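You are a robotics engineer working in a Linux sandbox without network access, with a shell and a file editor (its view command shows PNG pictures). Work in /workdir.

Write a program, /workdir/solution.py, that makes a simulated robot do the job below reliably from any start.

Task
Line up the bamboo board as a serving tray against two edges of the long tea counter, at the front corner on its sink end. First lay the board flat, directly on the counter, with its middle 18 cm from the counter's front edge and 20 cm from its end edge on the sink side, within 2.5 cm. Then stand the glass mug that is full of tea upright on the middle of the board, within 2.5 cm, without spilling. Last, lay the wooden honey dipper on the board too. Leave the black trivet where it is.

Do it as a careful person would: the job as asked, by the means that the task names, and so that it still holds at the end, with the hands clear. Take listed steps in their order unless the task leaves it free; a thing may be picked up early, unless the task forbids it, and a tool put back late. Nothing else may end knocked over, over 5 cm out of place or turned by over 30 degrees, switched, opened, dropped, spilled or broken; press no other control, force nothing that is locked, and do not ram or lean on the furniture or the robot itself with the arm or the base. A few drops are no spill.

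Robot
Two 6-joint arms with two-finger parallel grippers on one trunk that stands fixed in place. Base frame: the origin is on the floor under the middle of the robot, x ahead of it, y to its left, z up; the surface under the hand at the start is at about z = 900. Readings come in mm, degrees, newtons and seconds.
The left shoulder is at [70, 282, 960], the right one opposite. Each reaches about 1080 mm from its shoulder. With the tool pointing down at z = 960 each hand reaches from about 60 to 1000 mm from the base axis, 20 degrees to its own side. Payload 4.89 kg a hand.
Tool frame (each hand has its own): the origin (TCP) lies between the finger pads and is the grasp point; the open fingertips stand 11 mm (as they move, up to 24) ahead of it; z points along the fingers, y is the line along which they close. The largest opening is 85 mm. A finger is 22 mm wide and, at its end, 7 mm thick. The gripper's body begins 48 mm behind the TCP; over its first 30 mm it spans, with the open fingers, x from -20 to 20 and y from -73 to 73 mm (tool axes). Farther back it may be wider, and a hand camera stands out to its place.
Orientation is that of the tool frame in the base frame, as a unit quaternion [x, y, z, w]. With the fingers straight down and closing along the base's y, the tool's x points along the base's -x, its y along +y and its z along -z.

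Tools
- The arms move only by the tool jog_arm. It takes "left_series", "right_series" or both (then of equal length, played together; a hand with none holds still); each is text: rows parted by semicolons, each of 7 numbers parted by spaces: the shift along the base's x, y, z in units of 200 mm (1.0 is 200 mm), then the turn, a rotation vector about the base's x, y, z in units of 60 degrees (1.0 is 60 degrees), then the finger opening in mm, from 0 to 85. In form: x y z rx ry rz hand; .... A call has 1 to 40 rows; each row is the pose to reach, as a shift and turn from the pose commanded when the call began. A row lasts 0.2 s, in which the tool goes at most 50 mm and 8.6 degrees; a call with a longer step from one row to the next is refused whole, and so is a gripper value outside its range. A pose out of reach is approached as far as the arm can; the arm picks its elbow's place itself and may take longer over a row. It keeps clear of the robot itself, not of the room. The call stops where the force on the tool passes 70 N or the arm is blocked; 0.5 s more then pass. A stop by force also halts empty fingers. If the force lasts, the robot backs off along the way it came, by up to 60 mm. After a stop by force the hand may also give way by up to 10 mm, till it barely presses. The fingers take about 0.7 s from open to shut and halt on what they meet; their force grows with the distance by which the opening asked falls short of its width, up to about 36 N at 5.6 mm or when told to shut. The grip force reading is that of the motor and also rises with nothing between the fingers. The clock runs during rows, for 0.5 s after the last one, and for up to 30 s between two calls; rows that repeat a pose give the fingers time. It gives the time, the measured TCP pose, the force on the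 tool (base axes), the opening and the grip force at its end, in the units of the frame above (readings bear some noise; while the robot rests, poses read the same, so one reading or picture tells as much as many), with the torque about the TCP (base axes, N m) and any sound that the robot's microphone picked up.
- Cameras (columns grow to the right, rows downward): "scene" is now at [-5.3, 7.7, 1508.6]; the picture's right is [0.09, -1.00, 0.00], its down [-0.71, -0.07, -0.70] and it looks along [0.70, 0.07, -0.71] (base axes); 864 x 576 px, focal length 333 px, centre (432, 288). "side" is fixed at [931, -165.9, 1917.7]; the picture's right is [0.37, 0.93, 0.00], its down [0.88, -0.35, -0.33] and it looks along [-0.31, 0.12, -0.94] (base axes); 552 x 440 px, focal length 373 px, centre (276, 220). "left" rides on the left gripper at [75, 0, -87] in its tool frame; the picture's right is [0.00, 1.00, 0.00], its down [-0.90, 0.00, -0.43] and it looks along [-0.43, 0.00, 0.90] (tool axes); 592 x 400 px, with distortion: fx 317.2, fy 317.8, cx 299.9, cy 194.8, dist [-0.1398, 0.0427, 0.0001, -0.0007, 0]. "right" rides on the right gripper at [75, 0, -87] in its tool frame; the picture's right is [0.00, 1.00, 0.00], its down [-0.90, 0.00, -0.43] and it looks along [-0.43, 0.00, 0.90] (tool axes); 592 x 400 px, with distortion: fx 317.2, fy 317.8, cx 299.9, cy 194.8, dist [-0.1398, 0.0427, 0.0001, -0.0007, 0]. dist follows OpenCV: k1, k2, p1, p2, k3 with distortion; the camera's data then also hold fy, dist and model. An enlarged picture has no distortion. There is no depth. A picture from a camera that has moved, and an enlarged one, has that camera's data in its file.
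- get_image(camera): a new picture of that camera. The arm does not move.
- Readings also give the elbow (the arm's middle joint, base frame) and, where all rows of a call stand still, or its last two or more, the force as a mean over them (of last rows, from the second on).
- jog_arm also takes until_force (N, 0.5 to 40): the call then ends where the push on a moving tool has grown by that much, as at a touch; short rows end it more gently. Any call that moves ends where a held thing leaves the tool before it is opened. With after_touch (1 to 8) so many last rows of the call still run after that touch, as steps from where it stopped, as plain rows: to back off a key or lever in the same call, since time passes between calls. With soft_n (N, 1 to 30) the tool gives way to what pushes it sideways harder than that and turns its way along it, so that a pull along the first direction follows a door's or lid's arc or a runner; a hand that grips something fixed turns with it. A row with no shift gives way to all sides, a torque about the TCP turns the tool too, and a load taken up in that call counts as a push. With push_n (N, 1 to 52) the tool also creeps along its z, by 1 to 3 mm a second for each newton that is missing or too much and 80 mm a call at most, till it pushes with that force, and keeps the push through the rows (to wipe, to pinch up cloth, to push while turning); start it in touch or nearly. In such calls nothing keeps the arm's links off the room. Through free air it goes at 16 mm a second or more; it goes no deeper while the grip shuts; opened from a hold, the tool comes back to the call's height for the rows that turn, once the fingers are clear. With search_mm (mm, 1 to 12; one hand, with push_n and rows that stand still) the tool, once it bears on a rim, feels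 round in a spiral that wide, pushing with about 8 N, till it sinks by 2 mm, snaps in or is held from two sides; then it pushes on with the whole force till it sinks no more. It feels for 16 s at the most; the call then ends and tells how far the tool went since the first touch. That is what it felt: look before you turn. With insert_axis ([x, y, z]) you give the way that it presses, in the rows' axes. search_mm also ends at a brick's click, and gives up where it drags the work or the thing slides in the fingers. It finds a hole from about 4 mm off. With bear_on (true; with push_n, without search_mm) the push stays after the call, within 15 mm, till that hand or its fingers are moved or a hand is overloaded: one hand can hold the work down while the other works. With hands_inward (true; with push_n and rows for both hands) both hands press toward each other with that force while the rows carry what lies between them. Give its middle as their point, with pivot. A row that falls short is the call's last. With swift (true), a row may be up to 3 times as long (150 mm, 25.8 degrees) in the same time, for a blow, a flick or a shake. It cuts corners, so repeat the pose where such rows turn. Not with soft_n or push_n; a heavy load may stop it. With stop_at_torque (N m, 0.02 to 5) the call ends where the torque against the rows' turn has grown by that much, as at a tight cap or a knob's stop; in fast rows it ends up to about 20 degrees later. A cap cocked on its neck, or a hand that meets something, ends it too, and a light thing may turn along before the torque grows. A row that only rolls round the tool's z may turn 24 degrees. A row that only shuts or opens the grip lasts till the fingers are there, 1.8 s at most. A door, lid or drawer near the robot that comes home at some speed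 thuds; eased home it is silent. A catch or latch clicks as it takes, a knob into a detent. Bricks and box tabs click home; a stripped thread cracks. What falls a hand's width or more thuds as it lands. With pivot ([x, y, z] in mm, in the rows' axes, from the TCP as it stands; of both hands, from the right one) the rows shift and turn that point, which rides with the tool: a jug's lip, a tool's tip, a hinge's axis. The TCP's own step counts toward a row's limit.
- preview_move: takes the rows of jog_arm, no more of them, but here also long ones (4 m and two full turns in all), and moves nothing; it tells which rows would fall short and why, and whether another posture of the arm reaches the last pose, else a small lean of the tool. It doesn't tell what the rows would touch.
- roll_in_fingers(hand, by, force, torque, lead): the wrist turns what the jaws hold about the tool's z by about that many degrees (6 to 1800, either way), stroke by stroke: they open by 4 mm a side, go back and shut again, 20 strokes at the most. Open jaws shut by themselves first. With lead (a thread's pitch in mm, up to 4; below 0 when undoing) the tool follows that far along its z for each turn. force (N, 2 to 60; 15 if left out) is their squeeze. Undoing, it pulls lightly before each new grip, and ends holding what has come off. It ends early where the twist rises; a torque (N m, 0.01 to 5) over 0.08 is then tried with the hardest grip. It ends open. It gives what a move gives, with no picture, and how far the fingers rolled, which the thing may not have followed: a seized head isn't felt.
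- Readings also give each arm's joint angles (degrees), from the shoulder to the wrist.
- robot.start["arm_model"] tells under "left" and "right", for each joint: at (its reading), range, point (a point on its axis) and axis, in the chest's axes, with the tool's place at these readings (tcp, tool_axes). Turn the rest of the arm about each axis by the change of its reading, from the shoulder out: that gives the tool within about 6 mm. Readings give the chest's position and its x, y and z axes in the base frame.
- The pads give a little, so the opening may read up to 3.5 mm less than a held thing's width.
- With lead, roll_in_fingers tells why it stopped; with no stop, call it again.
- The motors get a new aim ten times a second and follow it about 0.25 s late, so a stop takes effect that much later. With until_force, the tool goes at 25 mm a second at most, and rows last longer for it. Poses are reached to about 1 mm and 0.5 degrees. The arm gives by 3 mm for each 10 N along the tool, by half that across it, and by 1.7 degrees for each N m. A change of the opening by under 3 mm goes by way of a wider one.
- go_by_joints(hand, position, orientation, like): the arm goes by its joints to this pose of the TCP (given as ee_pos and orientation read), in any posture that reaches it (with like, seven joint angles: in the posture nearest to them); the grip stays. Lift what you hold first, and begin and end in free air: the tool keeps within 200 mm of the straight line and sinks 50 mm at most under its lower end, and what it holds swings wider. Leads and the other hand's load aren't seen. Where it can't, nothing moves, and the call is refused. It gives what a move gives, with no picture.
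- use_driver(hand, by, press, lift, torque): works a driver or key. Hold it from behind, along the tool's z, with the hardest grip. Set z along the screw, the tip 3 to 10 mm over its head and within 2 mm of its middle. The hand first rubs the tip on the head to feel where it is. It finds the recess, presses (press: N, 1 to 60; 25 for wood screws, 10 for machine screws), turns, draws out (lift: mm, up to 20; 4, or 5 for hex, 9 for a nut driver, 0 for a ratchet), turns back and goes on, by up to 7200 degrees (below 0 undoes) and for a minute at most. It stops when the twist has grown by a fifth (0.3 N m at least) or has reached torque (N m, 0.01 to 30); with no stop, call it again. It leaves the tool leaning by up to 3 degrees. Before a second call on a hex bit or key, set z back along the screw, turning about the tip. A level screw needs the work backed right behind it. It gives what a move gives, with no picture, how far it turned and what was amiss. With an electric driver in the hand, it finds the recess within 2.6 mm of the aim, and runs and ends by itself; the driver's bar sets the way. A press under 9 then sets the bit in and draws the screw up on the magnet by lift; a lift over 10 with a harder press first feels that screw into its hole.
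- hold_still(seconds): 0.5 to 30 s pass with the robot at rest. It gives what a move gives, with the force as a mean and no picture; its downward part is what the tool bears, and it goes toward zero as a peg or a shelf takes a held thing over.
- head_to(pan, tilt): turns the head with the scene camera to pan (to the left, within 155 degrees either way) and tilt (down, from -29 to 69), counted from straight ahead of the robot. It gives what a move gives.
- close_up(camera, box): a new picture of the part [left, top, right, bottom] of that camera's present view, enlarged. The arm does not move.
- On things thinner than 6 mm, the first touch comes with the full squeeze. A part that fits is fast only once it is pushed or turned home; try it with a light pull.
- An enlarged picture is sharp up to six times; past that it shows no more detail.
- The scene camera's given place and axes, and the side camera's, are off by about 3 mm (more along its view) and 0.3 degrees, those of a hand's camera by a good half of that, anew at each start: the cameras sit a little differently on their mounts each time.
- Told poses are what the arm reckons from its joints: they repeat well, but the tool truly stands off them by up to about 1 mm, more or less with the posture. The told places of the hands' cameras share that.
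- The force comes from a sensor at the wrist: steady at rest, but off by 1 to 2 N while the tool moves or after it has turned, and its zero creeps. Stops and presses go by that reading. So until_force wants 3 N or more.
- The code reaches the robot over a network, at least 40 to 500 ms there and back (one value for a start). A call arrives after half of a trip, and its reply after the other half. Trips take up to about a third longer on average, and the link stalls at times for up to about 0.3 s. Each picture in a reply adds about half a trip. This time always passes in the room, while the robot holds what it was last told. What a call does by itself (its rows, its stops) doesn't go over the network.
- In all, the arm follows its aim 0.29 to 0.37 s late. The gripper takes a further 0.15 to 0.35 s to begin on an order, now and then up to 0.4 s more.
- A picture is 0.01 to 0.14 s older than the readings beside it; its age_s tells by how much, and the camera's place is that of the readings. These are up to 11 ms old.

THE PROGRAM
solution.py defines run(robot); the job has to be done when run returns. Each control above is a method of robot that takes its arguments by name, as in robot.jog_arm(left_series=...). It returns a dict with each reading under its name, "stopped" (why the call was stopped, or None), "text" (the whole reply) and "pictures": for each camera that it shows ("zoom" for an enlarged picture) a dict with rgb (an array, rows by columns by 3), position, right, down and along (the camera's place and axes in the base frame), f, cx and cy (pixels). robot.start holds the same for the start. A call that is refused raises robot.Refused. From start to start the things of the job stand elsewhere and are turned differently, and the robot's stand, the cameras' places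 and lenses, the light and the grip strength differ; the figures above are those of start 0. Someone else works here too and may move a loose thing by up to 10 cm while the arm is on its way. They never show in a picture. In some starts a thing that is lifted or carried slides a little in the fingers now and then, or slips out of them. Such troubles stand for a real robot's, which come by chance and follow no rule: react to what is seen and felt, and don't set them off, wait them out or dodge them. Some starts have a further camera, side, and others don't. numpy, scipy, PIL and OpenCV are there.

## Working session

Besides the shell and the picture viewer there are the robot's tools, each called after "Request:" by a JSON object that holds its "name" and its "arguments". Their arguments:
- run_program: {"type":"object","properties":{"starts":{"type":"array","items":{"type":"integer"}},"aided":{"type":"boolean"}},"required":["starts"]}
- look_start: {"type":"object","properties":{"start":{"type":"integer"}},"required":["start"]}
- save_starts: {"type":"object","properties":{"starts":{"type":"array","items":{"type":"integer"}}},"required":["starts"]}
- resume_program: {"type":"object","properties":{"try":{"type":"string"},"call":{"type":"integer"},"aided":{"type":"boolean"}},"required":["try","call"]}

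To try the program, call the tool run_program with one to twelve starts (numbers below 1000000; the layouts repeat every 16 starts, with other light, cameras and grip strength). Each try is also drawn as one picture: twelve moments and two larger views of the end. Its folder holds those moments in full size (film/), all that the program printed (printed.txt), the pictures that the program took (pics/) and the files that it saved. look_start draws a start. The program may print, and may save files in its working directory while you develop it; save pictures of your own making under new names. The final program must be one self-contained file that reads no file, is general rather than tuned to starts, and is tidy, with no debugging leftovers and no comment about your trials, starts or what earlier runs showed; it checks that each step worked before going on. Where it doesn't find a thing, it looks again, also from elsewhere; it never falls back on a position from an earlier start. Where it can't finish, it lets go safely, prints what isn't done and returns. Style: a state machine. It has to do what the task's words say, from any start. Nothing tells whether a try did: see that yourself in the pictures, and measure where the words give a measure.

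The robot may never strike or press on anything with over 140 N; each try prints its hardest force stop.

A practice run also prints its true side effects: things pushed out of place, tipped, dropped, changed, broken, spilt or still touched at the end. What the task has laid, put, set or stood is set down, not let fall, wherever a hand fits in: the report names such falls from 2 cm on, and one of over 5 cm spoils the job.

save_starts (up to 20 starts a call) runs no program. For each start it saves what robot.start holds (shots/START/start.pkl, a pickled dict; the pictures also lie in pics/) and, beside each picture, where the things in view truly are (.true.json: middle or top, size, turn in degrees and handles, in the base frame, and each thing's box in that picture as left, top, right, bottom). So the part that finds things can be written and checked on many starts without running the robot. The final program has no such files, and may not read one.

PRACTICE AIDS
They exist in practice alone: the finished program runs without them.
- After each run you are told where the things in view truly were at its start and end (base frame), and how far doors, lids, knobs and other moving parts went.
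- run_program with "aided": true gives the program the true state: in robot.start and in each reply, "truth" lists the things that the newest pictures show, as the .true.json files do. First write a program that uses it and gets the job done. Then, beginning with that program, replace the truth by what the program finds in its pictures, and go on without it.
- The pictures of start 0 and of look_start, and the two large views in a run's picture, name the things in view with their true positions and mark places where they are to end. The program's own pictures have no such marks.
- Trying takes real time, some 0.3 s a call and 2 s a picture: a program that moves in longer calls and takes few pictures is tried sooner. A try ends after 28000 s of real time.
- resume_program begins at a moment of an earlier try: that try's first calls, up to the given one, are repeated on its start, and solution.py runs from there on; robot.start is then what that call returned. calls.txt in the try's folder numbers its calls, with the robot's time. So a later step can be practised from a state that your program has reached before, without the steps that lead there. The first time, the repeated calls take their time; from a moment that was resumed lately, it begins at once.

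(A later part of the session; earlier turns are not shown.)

```bash
cd /workdir && cat src/1_base.py
```

```text
"""Lay the bamboo board at the tea counter's corner, then put the mug of tea and the honey dipper on it.

Lengths are in mm, angles in degrees, places in the robot's base frame.
"""
from collections import Counter, namedtuple
from enum import Enum, auto
from itertools import product

import cv2
import numpy as np
from scipy import ndimage, optimize
from scipy.spatial.transform import Rotation

# The task. The tolerances leave room for errors of measurement.
FROM_FRONT, FROM_END = 180.0, 200.0
BOARD_TOLERANCE, MUG_TOLERANCE = 17.0, 14.0

# The things.
NOMINAL_HEIGHT = 900.0
COUNTER_DEPTH, COUNTER_THICKNESS = 760.0, 30.0
FREE_END = 140.0  # the counter stands out this far before the sink's unit
WORK_LENGTH = 1000.0  # of the counter, from its sink end
BOARD_HALF = np.array([150.0, 110.0])
BOARD_THICKNESS, BOARD_CORNER = 15.0, 25.0
TRIVET_HEIGHT = 18.0
MUG_HEIGHT, RIM_RADIUS = 121.0, 40.0
MUG_PROFILE = (0.0, 50.0, 70.0, 100.0, MUG_HEIGHT), (32.4, 32.4, 33.4, 36.2, RIM_RADIUS)  # heights, radii
TEA_LEVEL, TEA_RADIUS = 92.0, 32.0
MUG_MIDDLE = np.array([6.0, 0.0, 0.0])  # from the glass's axis, toward the handle
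HANDLE_END = np.array([61.5, 0.0, 85.0])
DIPPER_HALF, STEM_RADIUS = 54.0, 5.0
HEAD_PLACE, HEAD_HALF, HEAD_RADIUS = 38.0, 16.0, 11.0
DIPPER_SLOPE = 0.07  # of its stem, as it lies on its head

# The robot.
HANDS = ("left", "right")
SIDE = {"left": 1.0, "right": -1.0}
OPEN = 85.0
TIP_OPEN, TIP_SHUT = 11.0, 24.0  # the fingertips, ahead of the TCP
FINGER_HALF = 11.0
CAMERA_PLACE = np.array([75.0, 0.0, -87.0])
CAMERA_AIM = np.array([-0.309, 0.0, 0.951])  # a line of sight that passes well clear of the fingers
TRAVEL_HEIGHT = 235.0
PARKING = np.array([400.0, 570.0, 1200.0])  # of the left hand, out of the head's view
SQUEEZE = 7.0  # each hand aims this far into the board's side
MUG_GRIP = 74.0  # the opening when the glass is held as planned

UP = np.array([0.0, 0.0, 1.0])


class Setback(Exception):
    """A step did not work out; the job has to be looked over again."""


# ---------------------------------------------------------------- geometry

def length(v):
    return np.linalg.norm(v, axis=-1)


def unit(v):
    return v / np.maximum(length(v), 1e-9)[..., None]


def toward(angle):
    """Level unit vector(s) at that angle from the base's x."""
    a = np.radians(angle)
    return np.stack([np.cos(a), np.sin(a), np.zeros_like(a)], axis=-1)


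def bearing(v):
    return np.degrees(np.arctan2(v[..., 1], v[..., 0]))


def wrap(angle, period=360.0):
    return (angle + period / 2) % period - period / 2


def rotation(vector):
    return Rotation.from_rotvec(np.array(vector, float), degrees=True).as_matrix()


def turn_between(first, second):
    return Rotation.from_matrix(second @ first.T).as_rotvec(degrees=True)


def tool_axes(heading, pitch):
    """Fingers pointing along heading and pitch below level, closing along a level line."""
    return rotation(UP * heading) @ rotation([0, 90 + pitch, 0])


def lattice(xs, ys, z=0.0):
    x, y = np.meshgrid(xs, ys, indexing="ij")
    return np.stack([x, y, np.full(x.shape, float(z))], axis=-1)


class Pose(namedtuple("Pose", "at axes")):
    """A frame, or an array of frames. A thing's frame has its origin under the thing's middle."""

    @staticmethod
    def level(at, yaw=0.0):
        x, y = toward(yaw), toward(yaw + 90)
        return Pose(np.array(at, float), np.stack([x, y, np.cross(x, y)], axis=-1))

    @property
    def yaw(self):
        return bearing(self.axes[..., 0])

    @property
    def tilt(self):
        return np.degrees(np.arcsin(length(self.axes[:2, 2])))

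    def pick(self, index):
        return Pose(self.at[index], self.axes[index])

    def point(self, local):
        return self.at + np.asarray(local, float) @ self.axes.T

    def points(self, local):
        """A list of local points, as placed by each of the frames."""
        return self.at[..., None, :] + local @ self.axes.swapaxes(-1, -2)

    def local(self, point):
        return (point - self.at) @ self.axes

    def shifted(self, by):
        return Pose(self.at + by, self.axes)

    def carried(self, source, target):
        """This pose after riding along with a frame that goes from source to target(s)."""
        return Pose(target.at + target.axes @ source.local(self.at), target.axes @ source.axes.T @ self.axes)

    def blend(self, other, share):
        turn = turn_between(self.axes, other.axes)
        return Pose(self.at + share * (other.at - self.at), rotation(share * turn) @ self.axes)

    def apart(self, other):
        """Level distance between the origins."""
        return length((self.at - other.at)[..., :2])


# ---------------------------------------------------------------- arms

class Arm:
    """Reach, wrist roll and bulk of one arm, with its elbow up and its wrist not flipped over."""

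    RADIUS = 48.0

    def __init__(self, model, chest):
        joints, tcp = np.array(model["point"]), np.array(model["tcp"])
        across, fingers = np.array(model["axis"][1]), np.array(model["tool_axes"][2])
        self.base = joints[0] + chest
        self.upper, self.fore = (length(np.cross(joints[b] - joints[a], across)) for a, b in ((1, 3), (3, 4)))
        self.tool = (tcp - joints[5]) @ fingers
        wrist = tcp - self.tool * fingers
        self.link = length(wrist - joints[5])
        self.offset = (wrist - joints[0]) @ across

    def _wrist(self, at, fingers):
        """The wrist from the base, the normal of the arm's plane and the way of the link to the wrist."""
        wrist = at - self.tool * fingers - self.base
        aside = np.degrees(np.arcsin(np.clip(self.offset / length(wrist[..., :2]), -1, 1)))
        across = toward(bearing(wrist) - aside + 90)
        return wrist, across, unit(np.cross(fingers, across))

    def roll(self, pose):
        """Angle of the last joint."""
        x, y, z = np.moveaxis(pose.axes, -1, 0)
        link = self._wrist(pose.at, z)[2]
        return np.degrees(np.arctan2((link * y).sum(-1), -(link * x).sum(-1)))

    def rolled(self, at, fingers, roll):
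        x = rotation(fingers * roll) @ -self._wrist(at, fingers)[2]
        return Pose(at, np.column_stack([x, np.cross(fingers, x), fingers]))

    def reaches(self, pose, spare=8.0):
        """Whether the pose is clear of the arm's limits."""
        fingers = pose.axes[..., 2]
        wrist, across, link = self._wrist(pose.at, fingers)
        stretch = length(wrist - self.link * link - self.offset * across)
        return ((stretch > 240) & (stretch < self.upper + self.fore - spare)
                & (abs((fingers * across).sum(-1)) < 0.9) & (abs(self.roll(pose)) < 162))

    def links(self, pose):
        """Points along the middle of the arm, from its wrist back to its elbow."""
        wrist, across, link = self._wrist(pose.at, pose.axes[..., 2])
        end = wrist - self.link * link - self.offset * across
        stretch, back = length(end)[..., None], -unit(end)
        cosine = np.clip((self.fore ** 2 + stretch ** 2 - self.upper ** 2) / (2 * self.fore * stretch), -1, 1)
        to_elbow = self.fore * (cosine * back + np.sqrt(1 - cosine ** 2) * np.cross(across, back))
        points = ([wrist - share * self.link * link for share in (0.5, 0.9, 1.3)]
                  + [end + share * self.offset * across for share in (0.65, 0.3, -0.15)]
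                  + [end + share * to_elbow for share in np.linspace(0.1, 1, 9)])
        return self.base + np.stack(points, axis=-2)

    def drawn_in(self, pose):
        """The pose, moved toward the arm's base as far as it takes to reach it."""
        inward = toward(bearing(self.base - pose.at))
        options = (pose.shifted(inward * step) for step in range(0, 400, 10))
        return next((option for option in options if self.reaches(option, 15)), pose)

    def viewpoint(self, target, eye):
        """A pose that aims the hand's camera at target, from as near to eye as the arm allows."""
        inward = toward(bearing(self.base - eye))
        spins = np.arange(0.0, 360.0, 10.0)[:, None]
        options = []
        for step in range(0, 900, 15):
            place = eye + inward * step
            sight = unit(target - place)
            axes = rotation(spins * sight) @ Rotation.align_vectors([sight], [CAMERA_AIM])[0].as_matrix()
            poses = Pose(place - axes @ CAMERA_PLACE, axes)
            costs = step + 0.2 * abs(self.roll(poses))
            options += [(costs[i], Pose(poses.at[i], axes[i])) for i in np.flatnonzero(self.reaches(poses, 20))]
        if not options:
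            raise Setback("no viewpoint is within reach")
        return min(options, key=lambda option: option[0])[1]


def spheres(rows):
    """Centres and radii, from rows of x, y, z and radius."""
    rows = np.array(rows, float)
    return rows[:, :3], rows[:, 3]


def joined(*shapes):
    return tuple(np.concatenate(parts) for parts in zip(*shapes))


def finger_spheres(opening):
    half = opening / 2
    tip = TIP_SHUT - (TIP_SHUT - TIP_OPEN) * (opening / OPEN) ** 2
    finger = [(half + 3, tip - 9, 11), (half + 6, -7, 12), (0.75 * half + 24, -30, 19),
              (0.4 * half + 39, -52, 19), (52, -75, 19), (25, -95, 28)]
    return spheres([(0, side * y, z, radius) for side in (1, -1) for y, z, radius in finger])


def hand_spheres(opening):
    """Spheres in the tool frame that enclose the hand, its camera and the wrist."""
    return joined(finger_spheres(opening), spheres([
        (0, 0, -75, 28), (0, 0, -125, 42), (0, 0, -170, 42), (0, 0, -215, 45), (0, 0, -260, 50),
        (84, 0, -100, 24), (55, 0, -112, 12), (-40, 0, -100, 28)]))


class Rig:
    """The robot's controls, in terms of poses in the base frame."""

    def __init__(self, robot):
        self.robot = robot
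        self.reading = robot.start
        chest = np.array(robot.start["chest position"])
        self.arms = {hand: Arm(robot.start["arm_model"][hand], chest) for hand in HANDS}
        self.first_poses = {hand: self.pose(hand) for hand in HANDS}
        self.lenses = {camera: View(picture) for camera, picture in robot.start["pictures"].items()}
        self.aims = dict(self.first_poses)
        self.grips = {hand: min(self.opening(hand), OPEN) for hand in HANDS}

    def pose(self, hand):
        return Pose(np.array(self.reading[hand + "_ee_pos"], float),
                    Rotation.from_quat(self.reading[hand + "_orientation"]).as_matrix())

    def opening(self, hand):
        return self.reading[hand + "_opening"]

    def _play(self, tracks, sprung=False, **options):
        """Run one pose a row for each hand. True if nothing stopped them and they arrived.

        Sprung hands press on something, so they are expected to stand off their aims.
        """
        for first in range(0, len(next(iter(tracks.values()))), 40):
            series = {}
            for hand, track in tracks.items():
                start, rows = self.aims[hand], track[first:first + 40]
                numbers = ([*(row.at - start.at) / 200, *turn_between(start.axes, row.axes) / 60, self.grips[hand]]
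                           for row in rows)
                series[hand + "_series"] = "; ".join(" ".join(f"{n:.5f}" for n in row) for row in numbers)
            self.reading = self.robot.jog_arm(**series, **options)
            arrived = not self.reading["stopped"]
            for hand, track in tracks.items():
                aim, pose = track[:first + 40][-1], self.pose(hand)
                miss = length(pose.at - aim.at) + 2 * length(turn_between(aim.axes, pose.axes))
                arrived = arrived and miss < (20 if sprung else 10)
                self.aims[hand] = aim
            if not arrived:
                self.aims.update({hand: self.pose(hand) for hand in tracks})
                return False
        return True

    @staticmethod
    def _shares(rows):
        """Progress at each row of a move that eases in and out and is no faster than 1 / rows a row."""
        count = int(np.ceil(rows)) + 2
        steps = np.minimum(np.minimum(np.arange(count), np.arange(count)[::-1]) + 1, 3)
        return np.cumsum(steps) / steps.sum()

    def move(self, goals, speed=150.0, spin=30.0, **options):
        """Straight to the goals, at speed mm and spin degrees a second. True if they got there."""
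        rows = max(max(length(goal.at - self.aims[hand].at) / speed,
                       length(turn_between(self.aims[hand].axes, goal.axes)) / spin) * 5
                   for hand, goal in goals.items())
        return self._play({hand: [self.aims[hand].blend(goal, share) for share in self._shares(rows)]
                           for hand, goal in goals.items()}, **options)

    def travel(self, goals):
        """Empty hands through free air, each rolling the way round that its last joint allows."""
        def between(hand, share):
            arm, start, goal = self.arms[hand], self.aims[hand], goals[hand]
            at, fingers, roll = (a + share * (b - a) for a, b in (
                (start.at, goal.at), (start.axes[:, 2], goal.axes[:, 2]), (arm.roll(start), arm.roll(goal))))
            return arm.rolled(at, unit(fingers), roll)

        rows = 0.0
        for hand in goals:
            path = [between(hand, share) for share in np.linspace(0, 1, 21)]
            rows = max(rows, *(20 * max(length(b.at - a.at) / 45, length(turn_between(a.axes, b.axes)) / 7.8)
                               for a, b in zip(path, path[1:])))
        if rows > 0.05 and not self._play({hand: [between(hand, s) for s in self._shares(rows)] for hand in goals}):
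            raise Setback("an arm was held up on its way")

    def grip(self, hands, opening):
        """Set the fingers of these hands and wait for them."""
        hands = [hand for hand in hands if self.grips[hand] != opening]
        if hands:
            self.grips.update({hand: opening for hand in hands})
            self._play({hand: [self.aims[hand]] * 4 for hand in hands})

    def rest(self, seconds):
        self.reading = self.robot.hold_still(seconds=seconds)

    def turn_head(self, pan):
        """Turn the head down to the counter and return its whole view."""
        self.reading = self.robot.head_to(pan=pan, tilt=42)
        self.lenses["scene"] = self.look("scene")
        return self.lenses["scene"]

    def look(self, camera, points=None):
        """A new picture: the camera's whole view or, enlarged, the part in which the points lie."""
        if points is None:
            view = View(self.robot.get_image(camera=camera)["pictures"][camera])
        else:
            lens = self.lenses[camera]
            if camera in HANDS:
                points = self.first_poses[camera].point(self.pose(camera).local(points))
            pixels = np.nan_to_num(lens.project(points)).reshape(-1, 2)
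            low = np.clip(pixels.min(axis=0), 0, lens.size - 60)
            high = np.clip(pixels.max(axis=0), low + 60, lens.size)
            view = View(self.robot.close_up(camera=camera, box=[int(n) for n in (*low, *high)])["pictures"]["zoom"])
        if camera in HANDS:
            centres, radii = finger_spheres(self.opening(camera))
            view.hide(self.pose(camera).point(centres), radii)
        return view
```

```bash
cd /workdir && cat src/2_vision.py
```

```text
# ---------------------------------------------------------------- seeing

LIGHT, YELLOW, WARM = range(3)

Sighting = namedtuple("Sighting", "pose score")


class View:
    """A picture with its camera. Its tones are logarithmic, so that exposure and colour cast only shift them."""

    def __init__(self, picture):
        self.camera = picture
        self.eye = np.array(picture["position"], float)
        self.axes = np.column_stack([picture["right"], picture["down"], picture["along"]])
        self.size = np.array(picture["rgb"].shape[1::-1])
        red, green, blue = cv2.split(np.log(cv2.GaussianBlur(picture["rgb"].astype(np.float32), (0, 0), 0.8) + 8))
        self.tones = cv2.merge([(red + green) / 2, 2 * green - red - blue, red - blue])

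    def project(self, points):
        x, y, z = np.moveaxis((points - self.eye) @ self.axes, -1, 0)
        z = np.where(z > 1, z, np.nan)
        x, y = x / z, y / z
        k1, k2, p1, p2, k3 = self.camera.get("dist", np.zeros(5))
        r2 = x * x + y * y
        radial = 1 + r2 * (k1 + r2 * (k2 + r2 * k3))
        u = x * radial + 2 * p1 * x * y + p2 * (r2 + 2 * x * x)
        v = y * radial + 2 * p2 * x * y + p1 * (r2 + 2 * y * y)
        focal = self.camera["f"]
        return np.stack([self.camera["cx"] + focal * u, self.camera["cy"] + self.camera.get("fy", focal) * v], axis=-1)

    def hide(self, centres, radii):
        """Blank out what these spheres cover."""
        for centre, radius in zip(centres, radii):
            sight = unit(centre - self.eye)
            rim = rotation(np.arange(0, 360, 20)[:, None] * sight) @ unit(np.cross(sight, self.axes[:, 0]))
            pixels = self.project(centre + radius * rim)
            if (abs(pixels) < 9999).all():
                cv2.fillConvexPoly(self.tones, pixels.astype(np.int32), (np.nan,) * 3)

    def sample(self, points, image=None):
        """The tones (or another image of this view) where the points appear; NaN where nothing is seen."""
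        image = self.tones if image is None else image
        pixels = np.nan_to_num(self.project(points) - 0.5, nan=-9).clip(-9, 9999).astype(np.float32)
        values = cv2.remap(image, pixels.reshape(len(pixels), -1, 2), None, cv2.INTER_LINEAR, borderValue=(np.nan,) * 4)
        return values.reshape(pixels.shape[:-1] + image.shape[2:])

    def step(self, points, outward, width):
        """The tones just inside an outline less those just outside it."""
        return np.mean([self.sample(points - share * width * outward) - self.sample(points + share * width * outward)
                        for share in (0.35, 1.0)], axis=0)


def vote(values, full):
    """Mean over the last axis, where each value counts as 1 at the most and as 0 if it was not seen."""
    return np.nan_to_num(np.clip(values / full, -1, 1)).mean(axis=-1)


def climb(score, guess, steps):
    """The parameters near guess with the best score."""
    simplex = np.vstack([np.zeros(len(steps)), np.eye(len(steps))])
    best = optimize.minimize(lambda x: -score(guess + x * steps), simplex[0], method="Nelder-Mead",
                             options={"initial_simplex": simplex, "xatol": 0.05, "fatol": 1.0})
    return guess + best.x * steps


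def summit(scores):
    return np.unravel_index(scores.argmax(), scores.shape)


def peaks(places, scores, spacing, count):
    """The best-scoring places that lie at least spacing apart."""
    found = []
    for _ in range(count):
        best = summit(scores)
        found.append(Sighting(Pose.level(places[best]), scores[best]))
        scores = np.where(length(places - places[best]) < spacing, -np.inf, scores)
    return found


# The counter is pinker than the cupboards, the floor and the sink's top around it.

EDGE_LENGTH = 420.0  # how much of each edge is looked at


def corner_score(view, at, yaw, width, end_length):
    score = 0.0
    for extent, along, inward in ((EDGE_LENGTH, yaw + 90, yaw), (end_length, yaw, yaw + 90)):
        edge, outward = at[..., None, :] + np.linspace(10, extent, 40)[:, None] * toward(along), -toward(inward)
        edge = edge - UP * COUNTER_THICKNESS * ((view.eye - edge) @ outward > 0)[..., None]
        score = score + vote(view.step(edge, outward, width)[..., YELLOW], -0.14) / 2
    return score


def fit_corner(view, guess, reach, cell, turns, end_length=EDGE_LENGTH):
    """The counter's front corner at the sink: x runs along its end edge, y along its front edge."""
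    places = guess.at + lattice(*[np.arange(-reach, reach + 1, cell)] * 2)
    scores = np.array([corner_score(view, places, guess.yaw + turn, 2 * cell + 2, end_length) for turn in turns])
    turn, *place = summit(scores)
    return Sighting(Pose.level(places[tuple(place)], guess.yaw + turns[turn]), scores.max())


def spot_corner(view, around):
    rough = fit_corner(view, Pose.level(around), 520, 16, np.arange(-15, 16, 5))
    return fit_corner(view, rough.pose, 32, 4, np.arange(-4, 4.1, 0.25))


# The board is yellower than the counter.

def board_outline():
    """Points round the board's underside and their outward normals, in its frame."""
    core = BOARD_HALF - BOARD_CORNER
    shares = np.linspace(-1, 1, 25)
    sides = [(sign * np.array(point), sign * toward(angle)) for sign in (1, -1) for s in shares
             for point, angle in (([core[0], s * core[1], 0], 0), ([s * core[0], core[1], 0], 90))]
    bends = [(np.sign(toward(angle)) * [*core, 0], toward(angle)) for angle in np.arange(9, 360, 18)]
    points, normals = map(np.array, zip(*sides + bends))
    return points + BOARD_CORNER * normals, normals


BOARD_EDGE, BOARD_NORMALS = board_outline()


def board_score(views, boards, width):
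    """How well the outline fits, for each of the poses. It takes both a side and an end to pin the board down."""
    edge, outward = boards.points(BOARD_EDGE), BOARD_NORMALS @ boards.axes.T
    at_end = abs(BOARD_NORMALS[:, 0]) > 0.7
    sides = ends = 0.0
    for view in views:
        far_side = ((view.eye - edge) * outward).sum(-1, keepdims=True) < 0
        steps = view.step(edge + np.where(far_side, BOARD_THICKNESS - 1, 1) * boards.axes[:, 2], outward, width)
        sides += vote(steps[..., ~at_end, YELLOW], 0.18)
        ends += vote(steps[..., at_end, YELLOW], 0.18)
    return np.sqrt(np.maximum(sides, 0) * np.maximum(ends, 0)) / len(views)


def spot_board(view, corner):
    cell = 5
    places = corner.point(lattice(np.arange(-60, COUNTER_DEPTH, cell), np.arange(-20, 1400, cell), TRIVET_HEIGHT))
    yellow = view.sample(places)[..., YELLOW]
    yellow = np.nan_to_num(np.clip((yellow - np.nanmedian(yellow)) / 0.12, 0, 1), nan=0.3)
    window = lattice(*[np.arange(-220, 221, cell)] * 2)
    options = []
    for yaw in range(-90, 90, 6):
        beyond = (abs(Pose.level([0, 0, 0], yaw).local(window)[..., :2]) - BOARD_HALF).max(-1)
        inside, around = beyond < 0, (beyond > 0) & (beyond < 30)
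        scores = cv2.filter2D(yellow, -1, inside / inside.sum() - around / around.sum(), borderType=cv2.BORDER_CONSTANT)
        options.append(Sighting(Pose.level(places[summit(scores)], corner.yaw + yaw), scores.max()))
    best = max(options, key=lambda option: option.score)
    return [best] if best.score > 0.35 else []


def fit_board(views, guess, level):
    """The board's pose by its outline. It takes two views to tell whether it is level."""
    places = guess.at + lattice(*[np.arange(-110, 111, 10)] * 2)
    turns = [rotation(UP * turn) @ guess.axes for turn in range(-90, 90, 6)]
    turn, *place = summit(np.array([board_score(views, Pose(places, axes), 16) for axes in turns]))

    def pose(p):
        return Pose(places[tuple(place)] + p[:3], rotation([0, 0, p[3]] if level else p[3:]) @ turns[turn])

    def score(p):
        return board_score(views, pose(p), width)

    shift = np.zeros(4 if level else 6)
    for width in (16, 8, 4):
        shift = climb(score, shift, width * np.array([0.5, 0.5, 0.5, 0.2, 0.2, 0.2])[:len(shift)])
    return Sighting(pose(shift), score(shift))


# The tea is a dark, warm column. From above, the mug's rim is a thin dark ring and its handle ends in a dark square.

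def spot_mug(view, places, counter):
    """The likeliest of these places for the mug, best first."""
    aside = toward(bearing(places - view.eye) + 90)[..., None, :]

    def tones(sides, heights):
        side, height = np.array(list(product(sides, heights)), float).T[..., None]
        return view.sample(places[..., None, :] + side * aside + height * UP) - counter

    light, yellow, warm = np.moveaxis(tones((-20, -7, 7, 20), (5, 25, 45, 65, 85, 100)), -1, 0)
    likeness = vote(np.minimum.reduce([-0.2 - light, 2 * (warm + 0.06), 3 * (0.1 - yellow)]), 0.3)
    around = (tones([-44], (0, 20, 40, 60)), tones([44], (0, 20, 40, 60)), tones((-20, 0, 20), [-45]))
    relief = np.min([vote(patch[..., LIGHT] - light.mean(-1, keepdims=True), 0.6) for patch in around], axis=0)
    scores = ndimage.uniform_filter(np.minimum.reduce([likeness, 0.6 * likeness + 0.4 * relief, 2 * relief]), 3)
    return [peak for peak in peaks(places, scores, 80, 3) if peak.score > 0.4]


def mug_outline(eye, sides, heights):
    """Points of the glass and their normals, in its frame. From eye, sides of -1 and 1 are its flanks."""
    outward = toward(bearing(eye) + sides * np.degrees(np.arccos(min(TEA_RADIUS / length(eye[:2]), 1))))
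    return outward * np.interp(heights, *MUG_PROFILE)[:, None] + heights[:, None] * UP, outward


def fit_mug_side(view, guess):
    """The standing mug's place by its outline, which lies on edges that have the dark tea inside them."""
    flank, foot = np.linspace(8, MUG_HEIGHT - 3, 36), np.linspace(-0.8, 0.8, 24)
    sides, heights = np.r_[np.sign(flank), -np.sign(flank), foot], np.r_[flank, flank, np.full(len(foot), 3)]

    def score(shift):
        at = guess.at + [*shift, 0]
        edge, outward = mug_outline(view.eye - at, sides, heights)
        outward[-len(foot):] = unit(outward[-len(foot):] - UP)
        return (vote(view.step(at + edge, outward, 14)[heights < TEA_LEVEL, LIGHT], -0.5)
                + vote(length(view.step(at + edge, outward, width) * [1, 3, 1]), 0.3)) / 2

    best = np.zeros(2)
    for width in (8, 4, 2):
        best = climb(score, best, np.full(2, width))
    return Sighting(guess.shifted([*best, 0]), score(best))


def rim_score(view, mugs):
    outward = toward(np.arange(0, 360, 7.5))
    inner, middle, outer = (view.sample(mugs.points((RIM_RADIUS + shift) * outward + (MUG_HEIGHT - 2) * UP))[..., LIGHT]
                            for shift in (-4.5, -1.5, 1.5))
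    return vote(np.minimum(inner, outer) - middle, 0.4)


def fit_held_mug(view, upright, hand):
    """The mug's pose, by how far it has swung about the line between the pads. The hand hides much of one flank."""
    heights = np.arange(4, TEA_LEVEL - 3, 2.0)
    edge, outward = mug_outline(view.eye - upright.at, np.repeat([1, -1], len(heights)), np.tile(heights, 2))
    seen = (outward @ hand.axes[:, 2] > 0) | (edge[:, 2] < 40)
    play = np.arange(-16, 17)[:, None] * toward(bearing(upright.at - view.eye) + 90)
    rise = np.arange(-20, 13, 1.5)[:, None, None] * UP
    options = []
    for tilt in np.arange(-24, 24.1, 0.75):
        swing = rotation(hand.axes[:, 1] * tilt)
        mug = upright.carried(hand, Pose(hand.at, swing @ hand.axes))
        steps = view.step(mug.at + play[:, None] + edge[seen] @ swing.T, outward[seen] @ swing.T, 2)
        scores = vote(steps @ [1, 3, 0], -1.2) + rim_score(view, mug.shifted(play + rise))
        options.append(Sighting(mug, scores.max()))
    return max(options, key=lambda option: option.score)


def mug_top_score(view, places):
    outward = toward(np.arange(0, 360, 7.5))
    tea = view.step(places[..., None, :] + UP * TEA_LEVEL + TEA_RADIUS * outward, outward, 3)
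    return (rim_score(view, Pose.level(places)) + vote(tea[..., LIGHT], -0.5)) / 2


def handle_score(view, at, yaws):
    frames = rotation(yaws[:, None] * UP).swapaxes(1, 2)
    outward = toward(np.arange(0, 360, 10))
    square = HANDLE_END + 5 * outward / np.linalg.norm(outward, 5, axis=1, keepdims=True)
    on, beyond = (view.sample(at + (square + shift * outward) @ frames)[..., LIGHT] for shift in (0, 3.5))
    steps = np.sort(np.nan_to_num(beyond - on))
    return (vote(steps, 0.5) + vote(steps[:, :8], 0.5)) / 2


def fit_mug_top(view, guess):
    """The mug's pose from above; its x points to the handle."""
    places = guess.at + lattice(*[np.arange(-120, 121, 2.5)] * 2)
    at = places[summit(mug_top_score(view, places))]
    at = climb(lambda place: mug_top_score(view, place), at, np.array([1, 1, 6]))
    yaw = handle_score(view, at, np.arange(360)).argmax()
    return Sighting(Pose.level([*at[:2], guess.at[2]], yaw), mug_top_score(view, at))


# The dipper has an orange head. Its stem is lighter than the counter and cooler than the board.

ORANGE = np.array([0.0, 1.0, 0.7])
PALE = np.array([[1.0, 2.0, 0.0], [1.0, 0.0, -1.5]])


def spot_dipper(view, places):
    """The likeliest of these places for the dipper, best first."""
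    heads = places[..., None, :] + UP * HEAD_RADIUS
    ring = toward(np.arange(0, 360, 30)) @ view.axes.T
    steps = view.sample(heads + 5 * ring[::2]).mean(-2, keepdims=True) - view.sample(heads + 21 * ring)
    scores = vote(np.sort(steps @ ORANGE)[..., 1:5], 1.0)
    options = [fit_dipper(view, peak.pose.at) for peak in peaks(places, scores, 30, 8) if peak.score > 0.08]
    return sorted((option for option in options if option.score > 0.35), key=lambda option: -option.score)


def dipper_scores(view, head, yaw, width):
    """How well the head and the stem fit a dipper whose head lies on that place."""
    middle, axis = head + UP * HEAD_RADIUS, toward(yaw) + UP * DIPPER_SLOPE
    sight = unit(middle - view.eye)
    across = unit(np.cross(sight, axis))
    along = np.cross(across, sight)
    outward = toward(np.arange(0, 360, 15))[:, :2]
    radii = np.array([np.hypot(HEAD_HALF * (axis @ along), HEAD_RADIUS * (axis @ sight)), HEAD_RADIUS])
    knob = view.step(middle + (outward * radii) @ [along, across], outward @ [along, across], width) @ ORANGE
    stem = middle + np.linspace(3 - DIPPER_HALF - HEAD_PLACE, -HEAD_HALF - 12, 16)[:, None] * axis
    flanks = [view.step(stem + side * STEM_RADIUS * across, side * across, width) for side in (1, -1)]
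    return np.maximum([vote(knob, 0.6), vote((flanks @ PALE.T).min(axis=0).max(axis=-1), 0.4)], 0)


def evenness(tones):
    """The share of these tones that have much the same colour."""
    colours = tones.reshape(-1, 3)[:, YELLOW:] * [2, 1]
    colours = colours[~np.isnan(colours).any(axis=1)]
    return np.mean(length(colours - np.median(colours, axis=0)) < 0.16) if len(colours) else 0.0


def fit_dipper(view, head):
    """The dipper's pose, given roughly where its head lies; its x points to the head."""
    def score(p):
        return np.sqrt(dipper_scores(view, head + [p[0], p[1], 0], p[2], width).prod())

    best = np.array([0, 0, max(range(0, 360, 4), key=lambda yaw: dipper_scores(view, head, yaw, 8).prod())])
    for width in (8, 4):
        best = climb(score, best, np.full(3, width / 2))
    dipper = Pose.level(head + [best[0], best[1], 0] - HEAD_PLACE * toward(best[2]), best[2])
    stem = view.sample(dipper.point(lattice(np.arange(-50, 10, 3), [0], STEM_RADIUS + 2)))
    ground = view.sample(dipper.point(lattice(np.arange(-60, 61, 5), [-32, -24, 24, 32])))
    return Sighting(dipper, score(best) * evenness(stem) * np.sqrt(evenness(ground)))


def fit_stem(view, guess):
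    """The dipper's pose, corrected sideways by its stem alone."""
    poses = [guess.shifted(aside * guess.axes[:, 1]) for aside in np.arange(-7, 7.1, 0.5)]
    options = [Sighting(pose, dipper_scores(view, pose.point([HEAD_PLACE, 0, 0]), pose.yaw, 4)[1]) for pose in poses]
    return max(options, key=lambda option: option.score)
```

```bash
cd /workdir && cat src/3_plan.py; cat dev/modes.py; cat dev/inject.py; cat dev/trace.py
```

```text
# ---------------------------------------------------------------- obstacles

def board_margin(board, points):
    """How far inside the board's edge the points lie; negative outside it."""
    return (BOARD_HALF - abs(board.local(points)[..., :2])).min(axis=-1)


def resting(places, board):
    """Places on the counter, those under the board raised to its top."""
    top = board.at[2] + BOARD_THICKNESS
    return places + UP * ((top - places[..., 2]) * (board_margin(board, places) > 0))[..., None]


def from_stick(frame, points, first, last):
    """Level distance of the points from the part of the frame's x axis between first and last."""
    x, y, _ = np.moveaxis(frame.local(points), -1, 0)
    return np.hypot(x - np.clip(x, first, last), y)


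def clutter_mask(view, bare):
    """1 where the picture is unlike the counter, which most of the bare places show; NaN where it is hidden."""
    def oddness(tones):
        return np.sqrt((((tones - middle) @ weights) * (tones - middle)).sum(-1))

    smooth = cv2.GaussianBlur(view.tones, (0, 0), 1.5)
    samples = view.sample(bare, smooth).reshape(-1, 3)
    usual = samples = samples[~np.isnan(samples).any(axis=1)]
    if len(samples) < 100:
        return np.full(smooth.shape[:2], np.nan, np.float32)
    for _ in range(4):
        middle = np.median(usual, axis=0)
        weights = np.linalg.inv(np.cov(usual.T) + np.diag([0.1, 0.008, 0.015]) ** 2)
        usual = samples[oddness(samples) <= np.percentile(oddness(samples), 75)]
    grain = cv2.GaussianBlur(abs(view.tones - cv2.GaussianBlur(smooth, (0, 0), 2))[..., LIGHT], (0, 0), 1.5)
    mask = np.uint8((oddness(smooth) > 5.5) | (grain > max(0.018, 3 * np.nanmedian(grain))))
    mask = cv2.morphologyEx(mask, cv2.MORPH_CLOSE, cv2.getStructuringElement(cv2.MORPH_ELLIPSE, (15, 15)))
    patches = ndimage.label(mask == 0)[0]
    seen_through_glass = np.bincount(patches.ravel())[patches] < 0.03 * mask.size
    return np.where(np.isnan(grain), np.nan, mask | seen_through_glass).astype(np.float32)


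class Terrain:
    """How high things stand on the counter, carved out of their outlines in several views."""

    CELL, LAYER, TALLEST, BESIDE_SINK = 5.0, 10.0, 200.0, 45.0
    ROOM, OUT_OF_REACH = 15.0, 1e5

    def __init__(self, corner, board, views):
        self.corner, self.board, self.fields = corner, board, {}
        self.cells = lattice(np.arange(-50, COUNTER_DEPTH + 20, self.CELL),
                             np.arange(-250, WORK_LENGTH + 100, self.CELL))
        self.places = corner.point(self.cells)
        x, y, _ = np.moveaxis(self.cells, -1, 0)
        counter = (x > 20) & (x < COUNTER_DEPTH) & (y > 20) & (board_margin(board, self.places) < -22)
        levels = np.arange(self.LAYER / 2, self.TALLEST, self.LAYER)
        solid = np.ones((len(levels), *x.shape), bool)
        for view in views:
            mask = clutter_mask(view, self.places[counter][::7])
            solid &= ~np.array([view.sample(self.places + UP * level, mask) < 0.5 for level in levels])
        solid[:-1] |= solid[1:]
        self.heights = ndimage.grey_opening(self.LAYER * np.cumprod(solid, axis=0).sum(axis=0) * counter, 3)
        self.heights[y < -20] = np.where(x > COUNTER_DEPTH - 200, self.TALLEST, self.BESIDE_SINK)[y < -20]
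        self.heights[x >= COUNTER_DEPTH] = np.inf

    def cap(self, region, height):
        self.heights[region] = np.minimum(self.heights[region], height)

    def _field(self, with_board):
        """Distance to the nearest obstacle, for each cell and height."""
        if with_board not in self.fields:
            heights = self.heights + with_board * (resting(self.places, self.board) - self.places)[..., 2]
            free = np.arange(0, 300, self.CELL) + 1e-3 * (heights[..., None] == 0) > heights[..., None]
            self.fields[with_board] = self.CELL * ndimage.distance_transform_edt(free)
        return self.fields[with_board]

    def _room(self, centres, radii, with_board):
        """The least room round these spheres. Those as slim as a fingertip may come down to the ground."""
        points = self.corner.local(centres)
        index = np.moveaxis(points - self.cells[0, 0], -1, 0) / self.CELL
        room = ndimage.map_coordinates(self._field(with_board), index, order=1, mode="nearest")
        floor = 0 if with_board else BOARD_THICKNESS
        bulky = radii > FINGER_HALF + 1
        return (np.where(bulky, np.minimum(room, points[..., 2] - floor), room) - radii).min(axis=-1)

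    def strain(self, arm, poses, shape, with_board=False):
        """A cost for each of the hand's poses: zero if the arm reaches it, with room round itself and the shape."""
        centres, radii = shape
        room = np.minimum(self._room(poses.points(centres), radii, with_board),
                          self._room(arm.links(poses), arm.RADIUS, with_board))
        return np.maximum(self.ROOM - room, 0) ** 2 + self.OUT_OF_REACH * ~arm.reaches(poses)


# ---------------------------------------------------------------- planning

Plan = namedtuple("Plan", "cost hand ready grasp held route")
TOUCHING = (Terrain.ROOM + 2) ** 2


def plan_route(terrain, arm, grasp, held, target, shape, lifts):
    """The cost and the hand's poses for carrying what is held to above target, as low and straight as may be."""
    turn = wrap(target.yaw - held.yaw)
    ends = np.array([[*held.at, held.yaw], [*target.at[:2], held.at[2], held.yaw + turn]])
    detours = [np.zeros(3), *(90 * toward(np.arange(0, 360, 45)))]
    vias = [[*(ends[0, :3] + share * (ends[1] - ends[0])[:3] + detour), held.yaw + turned * turn]
            for detour, share, turned in product(detours, (0.5, 0, 1), (0.5, 0, 1))]
    routes = np.array([np.array([ends[0], via, ends[1]]) + [0, 0, lift, 0] for lift, via in product(lifts, vias)])
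    path = np.concatenate([np.linspace(routes[:, leg], routes[:, leg + 1], 14, axis=1) for leg in (0, 1)], axis=1)
    strains = terrain.strain(arm, grasp.carried(held, Pose.level(path[..., :3], path[..., 3])), shape)
    costs = (strains.max(axis=1) + strains.mean(axis=1) + 3 * (routes[:, 0, 2] - held.at[2] - lifts[0])
             + 0.1 * length(np.diff(routes, axis=1)).sum(axis=1))
    return costs.min(), [grasp.carried(held, Pose.level(row[:3], row[3])) for row in routes[costs.argmin()]]


def loaded_hand(grasp, held, opening, shape):
    """The spheres of the hand together with those of what it holds, which are given in that thing's frame."""
    centres, radii = shape
    return joined(hand_spheres(opening), (grasp.local(held.point(centres)), radii))


def best_plan(plans, thing):
    plans = [plan for plan in plans if plan.cost < 5 * TOUCHING]
    if not plans:
        raise Setback(f"there is no clear way to move the {thing}")
    return min(plans, key=lambda plan: plan.cost)


MUG_SPHERES = spheres([(*(24 * toward(angle) + 10 * UP), 10) for angle in range(0, 360, 45)]
                      + [(0, 0, 50, 34), (0, 0, 95, 40), (52, 0, 60, 12), (52, 0, 85, 12)])
MUG_GRASP = Pose(np.array([-9.0, 0.0, 91.0]), tool_axes(0, 45))
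MUG_STANDOFF = 85.0
HANDLE_COSTS = (0, 48, 72, 153, 162, 180), (0, 24, 120, 120, 9, 0)  # by the handle's angle from the fingers' heading


def plan_mug(terrain, arms, mug, target, sight):
    """Grip the glass from the side with the handle clear of the fingers, and arrive side-on to the head's sight."""
    plans = []
    for hand, off_handle in product(HANDS, (*range(-72, 73, 12), *range(153, 208, 9))):
        arm, held = arms[hand], Pose.level(mug.at, mug.yaw + off_handle)
        grasp = MUG_GRASP.carried(Pose.level([0, 0, 0]), held)
        ready = grasp.shifted(-MUG_STANDOFF * held.axes[:, 0])
        approach = np.array([grasp.at, (grasp.at + ready.at) / 2, ready.at, ready.at + 60 * UP])
        strain = terrain.strain(arm, Pose(approach, grasp.axes), hand_spheres(OPEN)).max()
        heading = sight - 80 * SIDE[hand]
        arrival = Pose.level(target - rotation(UP * (heading - off_handle)) @ MUG_MIDDLE, heading)
        if strain < TOUCHING and abs(wrap(arrival.yaw - held.yaw)) < 160:
            shape = loaded_hand(grasp, held, OPEN, MUG_SPHERES)
            cost, route = plan_route(terrain, arm, grasp, held, arrival, shape, (28, 42, 130))
            cost += (strain + np.interp(abs(wrap(off_handle)), *HANDLE_COSTS)
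                     + abs(wrap(held.yaw - bearing(mug.at - arm.base))) + 0.5 * max(-SIDE[hand] * target[1], 0))
            plans.append(Plan(cost, hand, ready, grasp, held, route))
    return best_plan(plans, "mug")


DIPPER_SPHERES = spheres([(x, 0, 8, 8) for x in (-48, -28, -8, 12)] + [(x, 0, 11, 11) for x in (30, 44)])
DIPPER_OPENING = 30.0


def dipper_grasp(dipper, spot, skew, flip, lean):
    """The fingertips astride the stem, and the dipper as it will lie once they have squared it up."""
    point, axes = dipper.point([spot, 0, 0]), tool_axes(dipper.yaw + skew + flip, 90 + lean)
    at = point - (TIP_SHUT - 6) * axes[:, 2]
    at[2] = point[2] + FINGER_HALF * abs(axes[2, 0]) - TIP_SHUT * axes[2, 2]
    return Pose(at, axes), Pose.level(point - spot * toward(dipper.yaw + skew), dipper.yaw + skew)


def dipper_berths(board, mug):
    """Poses for the dipper on the board, each with a cost that keeps it from the board's edge and from the mug."""
    x, y, yaw = np.array(list(product(range(-115, 116, 10), range(-80, 81, 10), range(0, 360, 15))), float).T
    berths = Pose.level(board.point(np.column_stack([x, y, np.full(len(x), BOARD_THICKNESS)])), board.yaw + yaw)
    points = berths.points(DIPPER_SPHERES[0])
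    spare = np.minimum.reduce([board_margin(board, points) - 26, from_stick(mug, points, 0, 0) - 66,
                               from_stick(mug, points, 0, 85) - 22]).min(axis=1)
    return berths.pick(spare > 0), 3 * np.maximum(15 - spare[spare > 0], 0)


def plan_dipper(terrain, arms, dipper, berths, berth_costs):
    """Pinch the stem, leaning along it as far as the reach and the neighbours ask, and take it to the best berth."""
    on_counter = dipper.at[2] < terrain.corner.at[2] + 5
    open_hand = hand_spheres(DIPPER_OPENING)
    options = []
    for spot, skew, flip, lean in product(range(-38, 7, 11), range(-36, 37, 12), (0, 180), range(-50, 51, 10)):
        grasp, held = dipper_grasp(dipper, spot, skew, flip, lean)
        ready = grasp.shifted(10 * UP - 50 * grasp.axes[:, 2])
        approach = Pose(np.array([grasp.at, (grasp.at + ready.at) / 2, ready.at, ready.at + 30 * UP]), grasp.axes)
        for hand in HANDS:
            strain = terrain.strain(arms[hand], approach, open_hand, on_counter).max()
            if strain < TOUCHING:
                cost = 2 * strain + 0.7 * abs(spot + 14) + abs(skew) + skew ** 2 / 30 + lean ** 2 / 40
                options.append(Plan(cost, hand, ready, grasp, held, None))
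    plans = []
    for plan in sorted(options, key=lambda option: option.cost)[:30]:
        arm, turns = arms[plan.hand], abs(wrap(berths.yaw - plan.held.yaw))
        releases = plan.grasp.carried(plan.held, berths)
        wound_up = (turns > 150) | (abs(arm.roll(releases) - arm.roll(plan.grasp)) > 180)
        costs = (2 * terrain.strain(arm, releases, open_hand) + berth_costs + 0.15 * turns
                 + 0.1 * berths.apart(plan.held) + Terrain.OUT_OF_REACH * wound_up)
        shape = loaded_hand(plan.grasp, plan.held, 2 * STEM_RADIUS, DIPPER_SPHERES)
        cost, route = plan_route(terrain, arm, plan.grasp, plan.held, berths.pick(costs.argmin()), shape, (30, 45, 160))
        plans.append(plan._replace(cost=plan.cost + costs.min() + cost, route=route))
    return best_plan(plans, "dipper")


MODES=['board']


# development only: faults are injected according to a hash of the start
_run0 = run
def run(robot):
    rng = np.random.default_rng(int(abs(robot.start['pictures']['scene']['rgb'].astype(int).sum())))
    done = set()
    def once(k):
        new = k not in done; done.add(k); return new
    def fake(thing, state):
        f = getattr(Job, state)
        def g(self):
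            if once(thing):
                d = toward(rng.uniform(0, 360)) * rng.uniform(40, 100); p = getattr(self, thing)
                _log('PRINT INJECT belief', thing, d); setattr(self, thing, Pose.level(p.at + d, p.yaw + rng.uniform(-15, 15)))
            return f(self)
        setattr(Job, state, g)
    if 'move' in MODES:
        fake('board', 'grip_board'); fake('dipper', 'grip_dipper')
    if 'movemug' in MODES:
        fake('mug', 'grip_mug')
    if 'drop' in MODES:
        f = Job.lay_dipper
        def g(self):
            if once('drop'):
                r = self.plan.route; h = self.plan.hand
                path = [r[0].blend(r[1], t) for t in np.linspace(0, 1, 40)] + [r[1].blend(r[2], t) for t in np.linspace(0, 1, 40)]
                want = rng.uniform(-55, 20)
                k = next((i for i, p in enumerate(path) if board_margin(self.board, self.plan.held.carried(self.plan.grasp, p).at) > want), 0)
                for p in [r[0]] + [r[1]] * (k >= 40) + [path[k]]: self.must({h: p}, speed=70)
                _log('PRINT INJECT drop', round(want)); self.rig.grip([h], 16); self.rig.grip([h], 0); self.check_pinch()
            return f(self)
        Job.lay_dipper = g
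    if 'blind' in MODES:
        f2 = Job.leads
        Job.leads = lambda self, last, spot: f2(self, last, lambda v: spot(v) if 'dist' in v.camera else [])
    _run0(robot)
if 'board' in MODES:
    _lay = Job.lay_board; _done = []
    def _lay2(self):
        if not _done:
            _done.append(1)
            dy = {560: 130, 610: 175, 660: 100}[round((self.board.at[0] - 10) / 50) * 50 + 10]
            for d in (0, dy):
                self.board = Pose.level([self.board.at[0], self.board.at[1] - d, self.goal.at[2] + 40], self.board.yaw)
                self.must(self.board_hands(self.board, -SQUEEZE, 0), speed=60, sprung=True)
            _log('PRINT INJECT board drop', dy)
            self.rig.move(self.board_hands(self.board, 2, 0), sprung=True)
            self.board = Pose.level([*self.goal.at[:2], self.goal.at[2] + 40], self.board.yaw)
            self.must(self.board_hands(self.board, -SQUEEZE, 0), speed=90, sprung=True)
            self.check_squeeze(self.board)
        return _lay(self)
    Job.lay_board = _lay2


import pickle, builtins, time as _t
np.set_printoptions(precision=1, suppress=True, linewidth=200)
def _log(*a):
    with open('log.txt', 'a') as f: builtins.print(*a, file=f)
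def print(*a):
    _log('PRINT', *a)
    if a[0] != 'Done:': builtins.print(*a)
def _fmt(r):
    if isinstance(r, Sighting): return '%s s%.2f' % (_fmt(r.pose), r.score)
    if isinstance(r, Plan): return 'cost %.0f %s lean %.0f held %s' % (r.cost, r.hand, r.grasp.tilt, _fmt(r.held))
    if isinstance(r, Pose): return '%s y%.1f t%.1f' % (r.at, r.yaw, r.tilt)
    if isinstance(r, list): return ' ; '.join(map(_fmt, r))
    return str(r)
_S = {'tag': ''}
def _wrap(f, name):
    def g(*a, **k):
        r = f(*a, **k); _log('  ', name, _fmt(r)); return r
    return g
for _n in 'spot_corner fit_corner spot_board fit_board spot_mug fit_mug_top fit_mug_side fit_held_mug spot_dipper fit_stem plan_mug plan_dipper'.split():
    if _n in globals(): globals()[_n] = _wrap(globals()[_n], _n)
def _state(f, name):
    def g(self):
        _S['tag'] = name; _log(name.upper(), 'call', self.robot.n, 't', self.rig.reading['time']); return f(self)
    return g
for _s in State:
    if hasattr(Job, _s.name.lower()): setattr(Job, _s.name.lower(), _state(getattr(Job, _s.name.lower()), _s.name.lower()))
class Spy:
    def __init__(s, robot):
        s._r = robot; s.start = robot.start; s.Refused = robot.Refused; s.T = {}; s.n = 0; s._note(robot.start)
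    def _note(s, r):
        for t in r.get('truth') or []:
            k = t['name']+('_top' if 'top' in t else '')
            o = s.T.get(k)
            if o and k not in ('dried flower', 'spice jar', 'lid', 'ginger slice') and 'centre' in t and 'yaw' in t and (np.abs(np.array(o['centre'])-t['centre']).max() > 1 or abs(wrap(o['yaw']-t['yaw'])) > 3 or abs(o['tilt']-t['tilt']) > 1):
                _log('      T', s.n, k, t['centre'], t['yaw'], t['tilt'])
            s.T[k] = t
    def __getattr__(s, name):
        f = getattr(s._r, name)
        def g(**kw):
            r = f(**kw); s.n += 1
            if name in ('jog_arm', 'hold_still'):
                hs = [h for h in HANDS if h+'_series' in kw] or HANDS
                if min(r[h+'_ee_pos'][2] for h in hs) < 1100 or r.get('stopped'):
                    _log('      m', s.n, *['%s %s op %.1f f %s' % (h[0], np.array(r[h+'_ee_pos']), r[h+'_opening'], np.array(r[h+'_force'])) for h in hs], 'STOP '+r['stopped'][:70] if r.get('stopped') else '')
            s._note(r)
            for c, p in (r.get('pictures') or {}).items():
                pickle.dump(({k: v for k, v in p.items() if k != 'rgb'}, dict(s.T), ''), open('%03d_%s.pkl' % (s.n, _S['tag']), 'wb'))
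            return r
        return g
def run(robot):
    Job(Spy(robot)).run()
```

```bash
cd /workdir && ls; ls -d */016* 2>/dev/null | head; cat dev/score.py
```

```text
__pycache__
build.sh
dev
pics
runs
shots
solution.py
src
start0
tab.py
runs/016_start82
runs/016_start83
runs/016_start88
runs/016_start89
runs/016_start90
import sys,glob,re,os
for r in sorted(sum((glob.glob('runs/%s_*'%a) for a in sys.argv[1:]),[])):
    L=open(r+'/log.txt').read().splitlines()
    st=[l.split()[0] for l in L if re.match(r'[A-Z_]+ call',l)]
    print(r[5:],' '.join(''.join(w[0] for w in s.split('_')) for s in st),'|',' / '.join(l[6:80] for l in L if l.startswith('PRINT') and 'Done:' not in l))
```

```bash
cd /workdir && python3 dev/score.py 016 2>&1 | cut -c1-400; for r in runs/016_*; do echo $r; grep -B3 'STOP' $r/log.txt | grep -A1 -B3 'l \[.*r \[.*STOP' | cut -c1-220 | head -30; done 2>&1 | tail -90
```

```text
016_start82 S FB GB R FB GB R FB GB R FB GB R FB GB R FB GB R FB GB LB FB FM GM SM FM FD GD R FB FM FD GD R FB FM FD GD R FB FM FD GD R FB FM FD GD R FB FM FD GD R FB FM FD GD R FB FM FD GD R FB FM FD GD R FB FM FD GD R FB FM FD F | INJECT board drop 130 / LAY_BOARD: the board is not between the hands / GRIP_BOARD: stopped in row 3 (right hand): the force on the tool changed b / GRIP_BOARD: stoppe
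016_start83 S FB GB R FB GB LB FB FM GM SM FM FD GD LD FB FM FD F | INJECT board drop 130 / LAY_BOARD: the board is not between the hands
016_start88 S FB GB R FB GB LB FB FM GM SM FM FD GD LD FB FM FD F | INJECT board drop 175 / LAY_BOARD: the board is not between the hands
016_start89 S FB GB R FB GB LB FB FM GM SM FM FD GD LD FB FM FD F | INJECT board drop 175 / LAY_BOARD: the board is not between the hands
016_start90 S FB GB R FB GB R FB GB LB FB FM GM R FB FM GM SM FM FD GD LD FB FM FD F | INJECT board drop 100 / LAY_BOARD: the board is not between the hands / GRIP_BOARD: stopped in row 3 (right hand): the force on the tool changed b / GRIP_MUG: the mug is not where it was seen
runs/016_start82
   fit_board [557.  115.2 912.3] y-1.5 t6.0 s0.41
      m 39 l [560.3 249.1 967. ] op 85.1 f [-0.6  0.2  0.1] r [553.4 -21.  938.4] op 85.1 f [-0.9  1.5 -0.1] 
   fit_board [561.8 116.  906.6] y-1.2 t6.0 s0.72
      m 41 l [560.1 249.1 938.6] op 85.1 f [-0.1 -0.2  0.6] r [553.4 -21.1 911.3] op 85.1 f [-0.2  0.   0.7] STOP stopped in row 3 (right hand): the force on the tool changed by as muc
--
   fit_board [557.2 115.1 912.7] y-1.7 t5.9 s0.39
      m 49 l [561.8 249.  967. ] op 85.1 f [-0.3 -0.5  0.8] r [552.8 -21.5 939.4] op 85.1 f [-0.4  0.3  0. ] 
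   fit_board [560.2 115.7 908.1] y-1.1 t5.9 s0.72
      m 51 l [561.7 249.1 937.4] op 85.1 f [-0.2 -0.2  0.5] r [552.7 -21.4 911.4] op 85.1 f [-0.5 -0.4  1.3] STOP stopped in row 3 (right hand): the force on the tool changed by as muc
--
   fit_board [557.  115.  912.8] y-1.6 t5.9 s0.39
      m 59 l [560.9 248.9 966.6] op 85.1 f [ 0.5  0.1 -0.4] r [553.5 -21.3 939.1] op 85.1 f [-0.4 -0.4 -0.3] 
   fit_board [561.1 115.7 907.4] y-1.1 t5.9 s0.73
      m 61 l [560.7 249.1 936.9] op 85.1 f [-0.2 -0.3 -0.1] r [553.1 -21.3 911.2] op 85.1 f [-0.5 -0.4  1.9] STOP stopped in row 3 (right hand): the force on the tool changed by as muc
--
   fit_board [557.1 115.4 912.6] y-1.8 t5.8 s0.39
      m 69 l [561.3 249.4 967.3] op 85.1 f [0.2 0.  0.1] r [553.4 -20.6 939.2] op 85.1 f [0.4 0.1 0.1] 
   fit_board [560.3 115.7 908.1] y-1.3 t5.8 s0.73
      m 71 l [561.6 249.1 937.3] op 85.1 f [-0.2 -0.3  0.1] r [553.7 -20.6 911.4] op 85.1 f [-0.1 -0.8  2. ] STOP stopped in row 3 (right hand): the force on the tool changed by as muc
--
   fit_board [557.4 115.2 912.5] y-1.4 t5.8 s0.40
      m 79 l [560.5 249.2 966.7] op 85.1 f [-0.2 -0.4 -1.2] r [553.7 -21.8 937.9] op 85.1 f [ 0.5 -0.3  0.6] 
   fit_board [562.  116.2 906.3] y-1.2 t5.8 s0.71
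      m 81 l [560.5 249.3 938.7] op 85.1 f [0.  0.  0.3] r [553.8 -21.7 911.4] op 85.1 f [-0.6 -0.8  2.2] STOP stopped in row 3 (right hand): the force on the tool changed by as muc
--
runs/016_start83
runs/016_start88
      T 46 honey dipper [754.0, 21.0, 908.0] -178.0 14
      m 47 l [630.6 -77.7 949.6] op 85.3 f [ 0.1 21.  -2.6] r [ 629.3 -319.7  950.2] op 84.7 f [ -0.2 -20.6  -3.3] 
      T 47 bamboo board [630.0, -199.0, 944.0] -90.0 1
      m 48 l [630.6 -77.8 913.6] op 85.3 f [-0.1  1.5  0.2] r [ 629.9 -320.   911.8] op 85.3 f [ 0.  -1.4 -0.3] STOP stopped in row 16 (left hand): the force on the tool changed by as muc
--
runs/016_start89
runs/016_start90
   fit_board [662.2 118.1 909.2] y1.3 t6.5 s0.46
      m 39 l [659.2 251.7 969. ] op 85.3 f [ 0.3 -0.6  0.2] r [665.6 -18.1 938.7] op 85.3 f [ 0.5 -0.5 -0.2] 
   fit_board [662.5 119.9 905.4] y0.5 t6.5 s0.67
      m 41 l [659.  251.8 941.6] op 85.3 f [ 0.1  0.  -0.5] r [665.6 -18.3 911. ] op 85.3 f [0.2 0.6 0.6] STOP stopped in row 3 (right hand): the force on the tool changed by as muc
--
```

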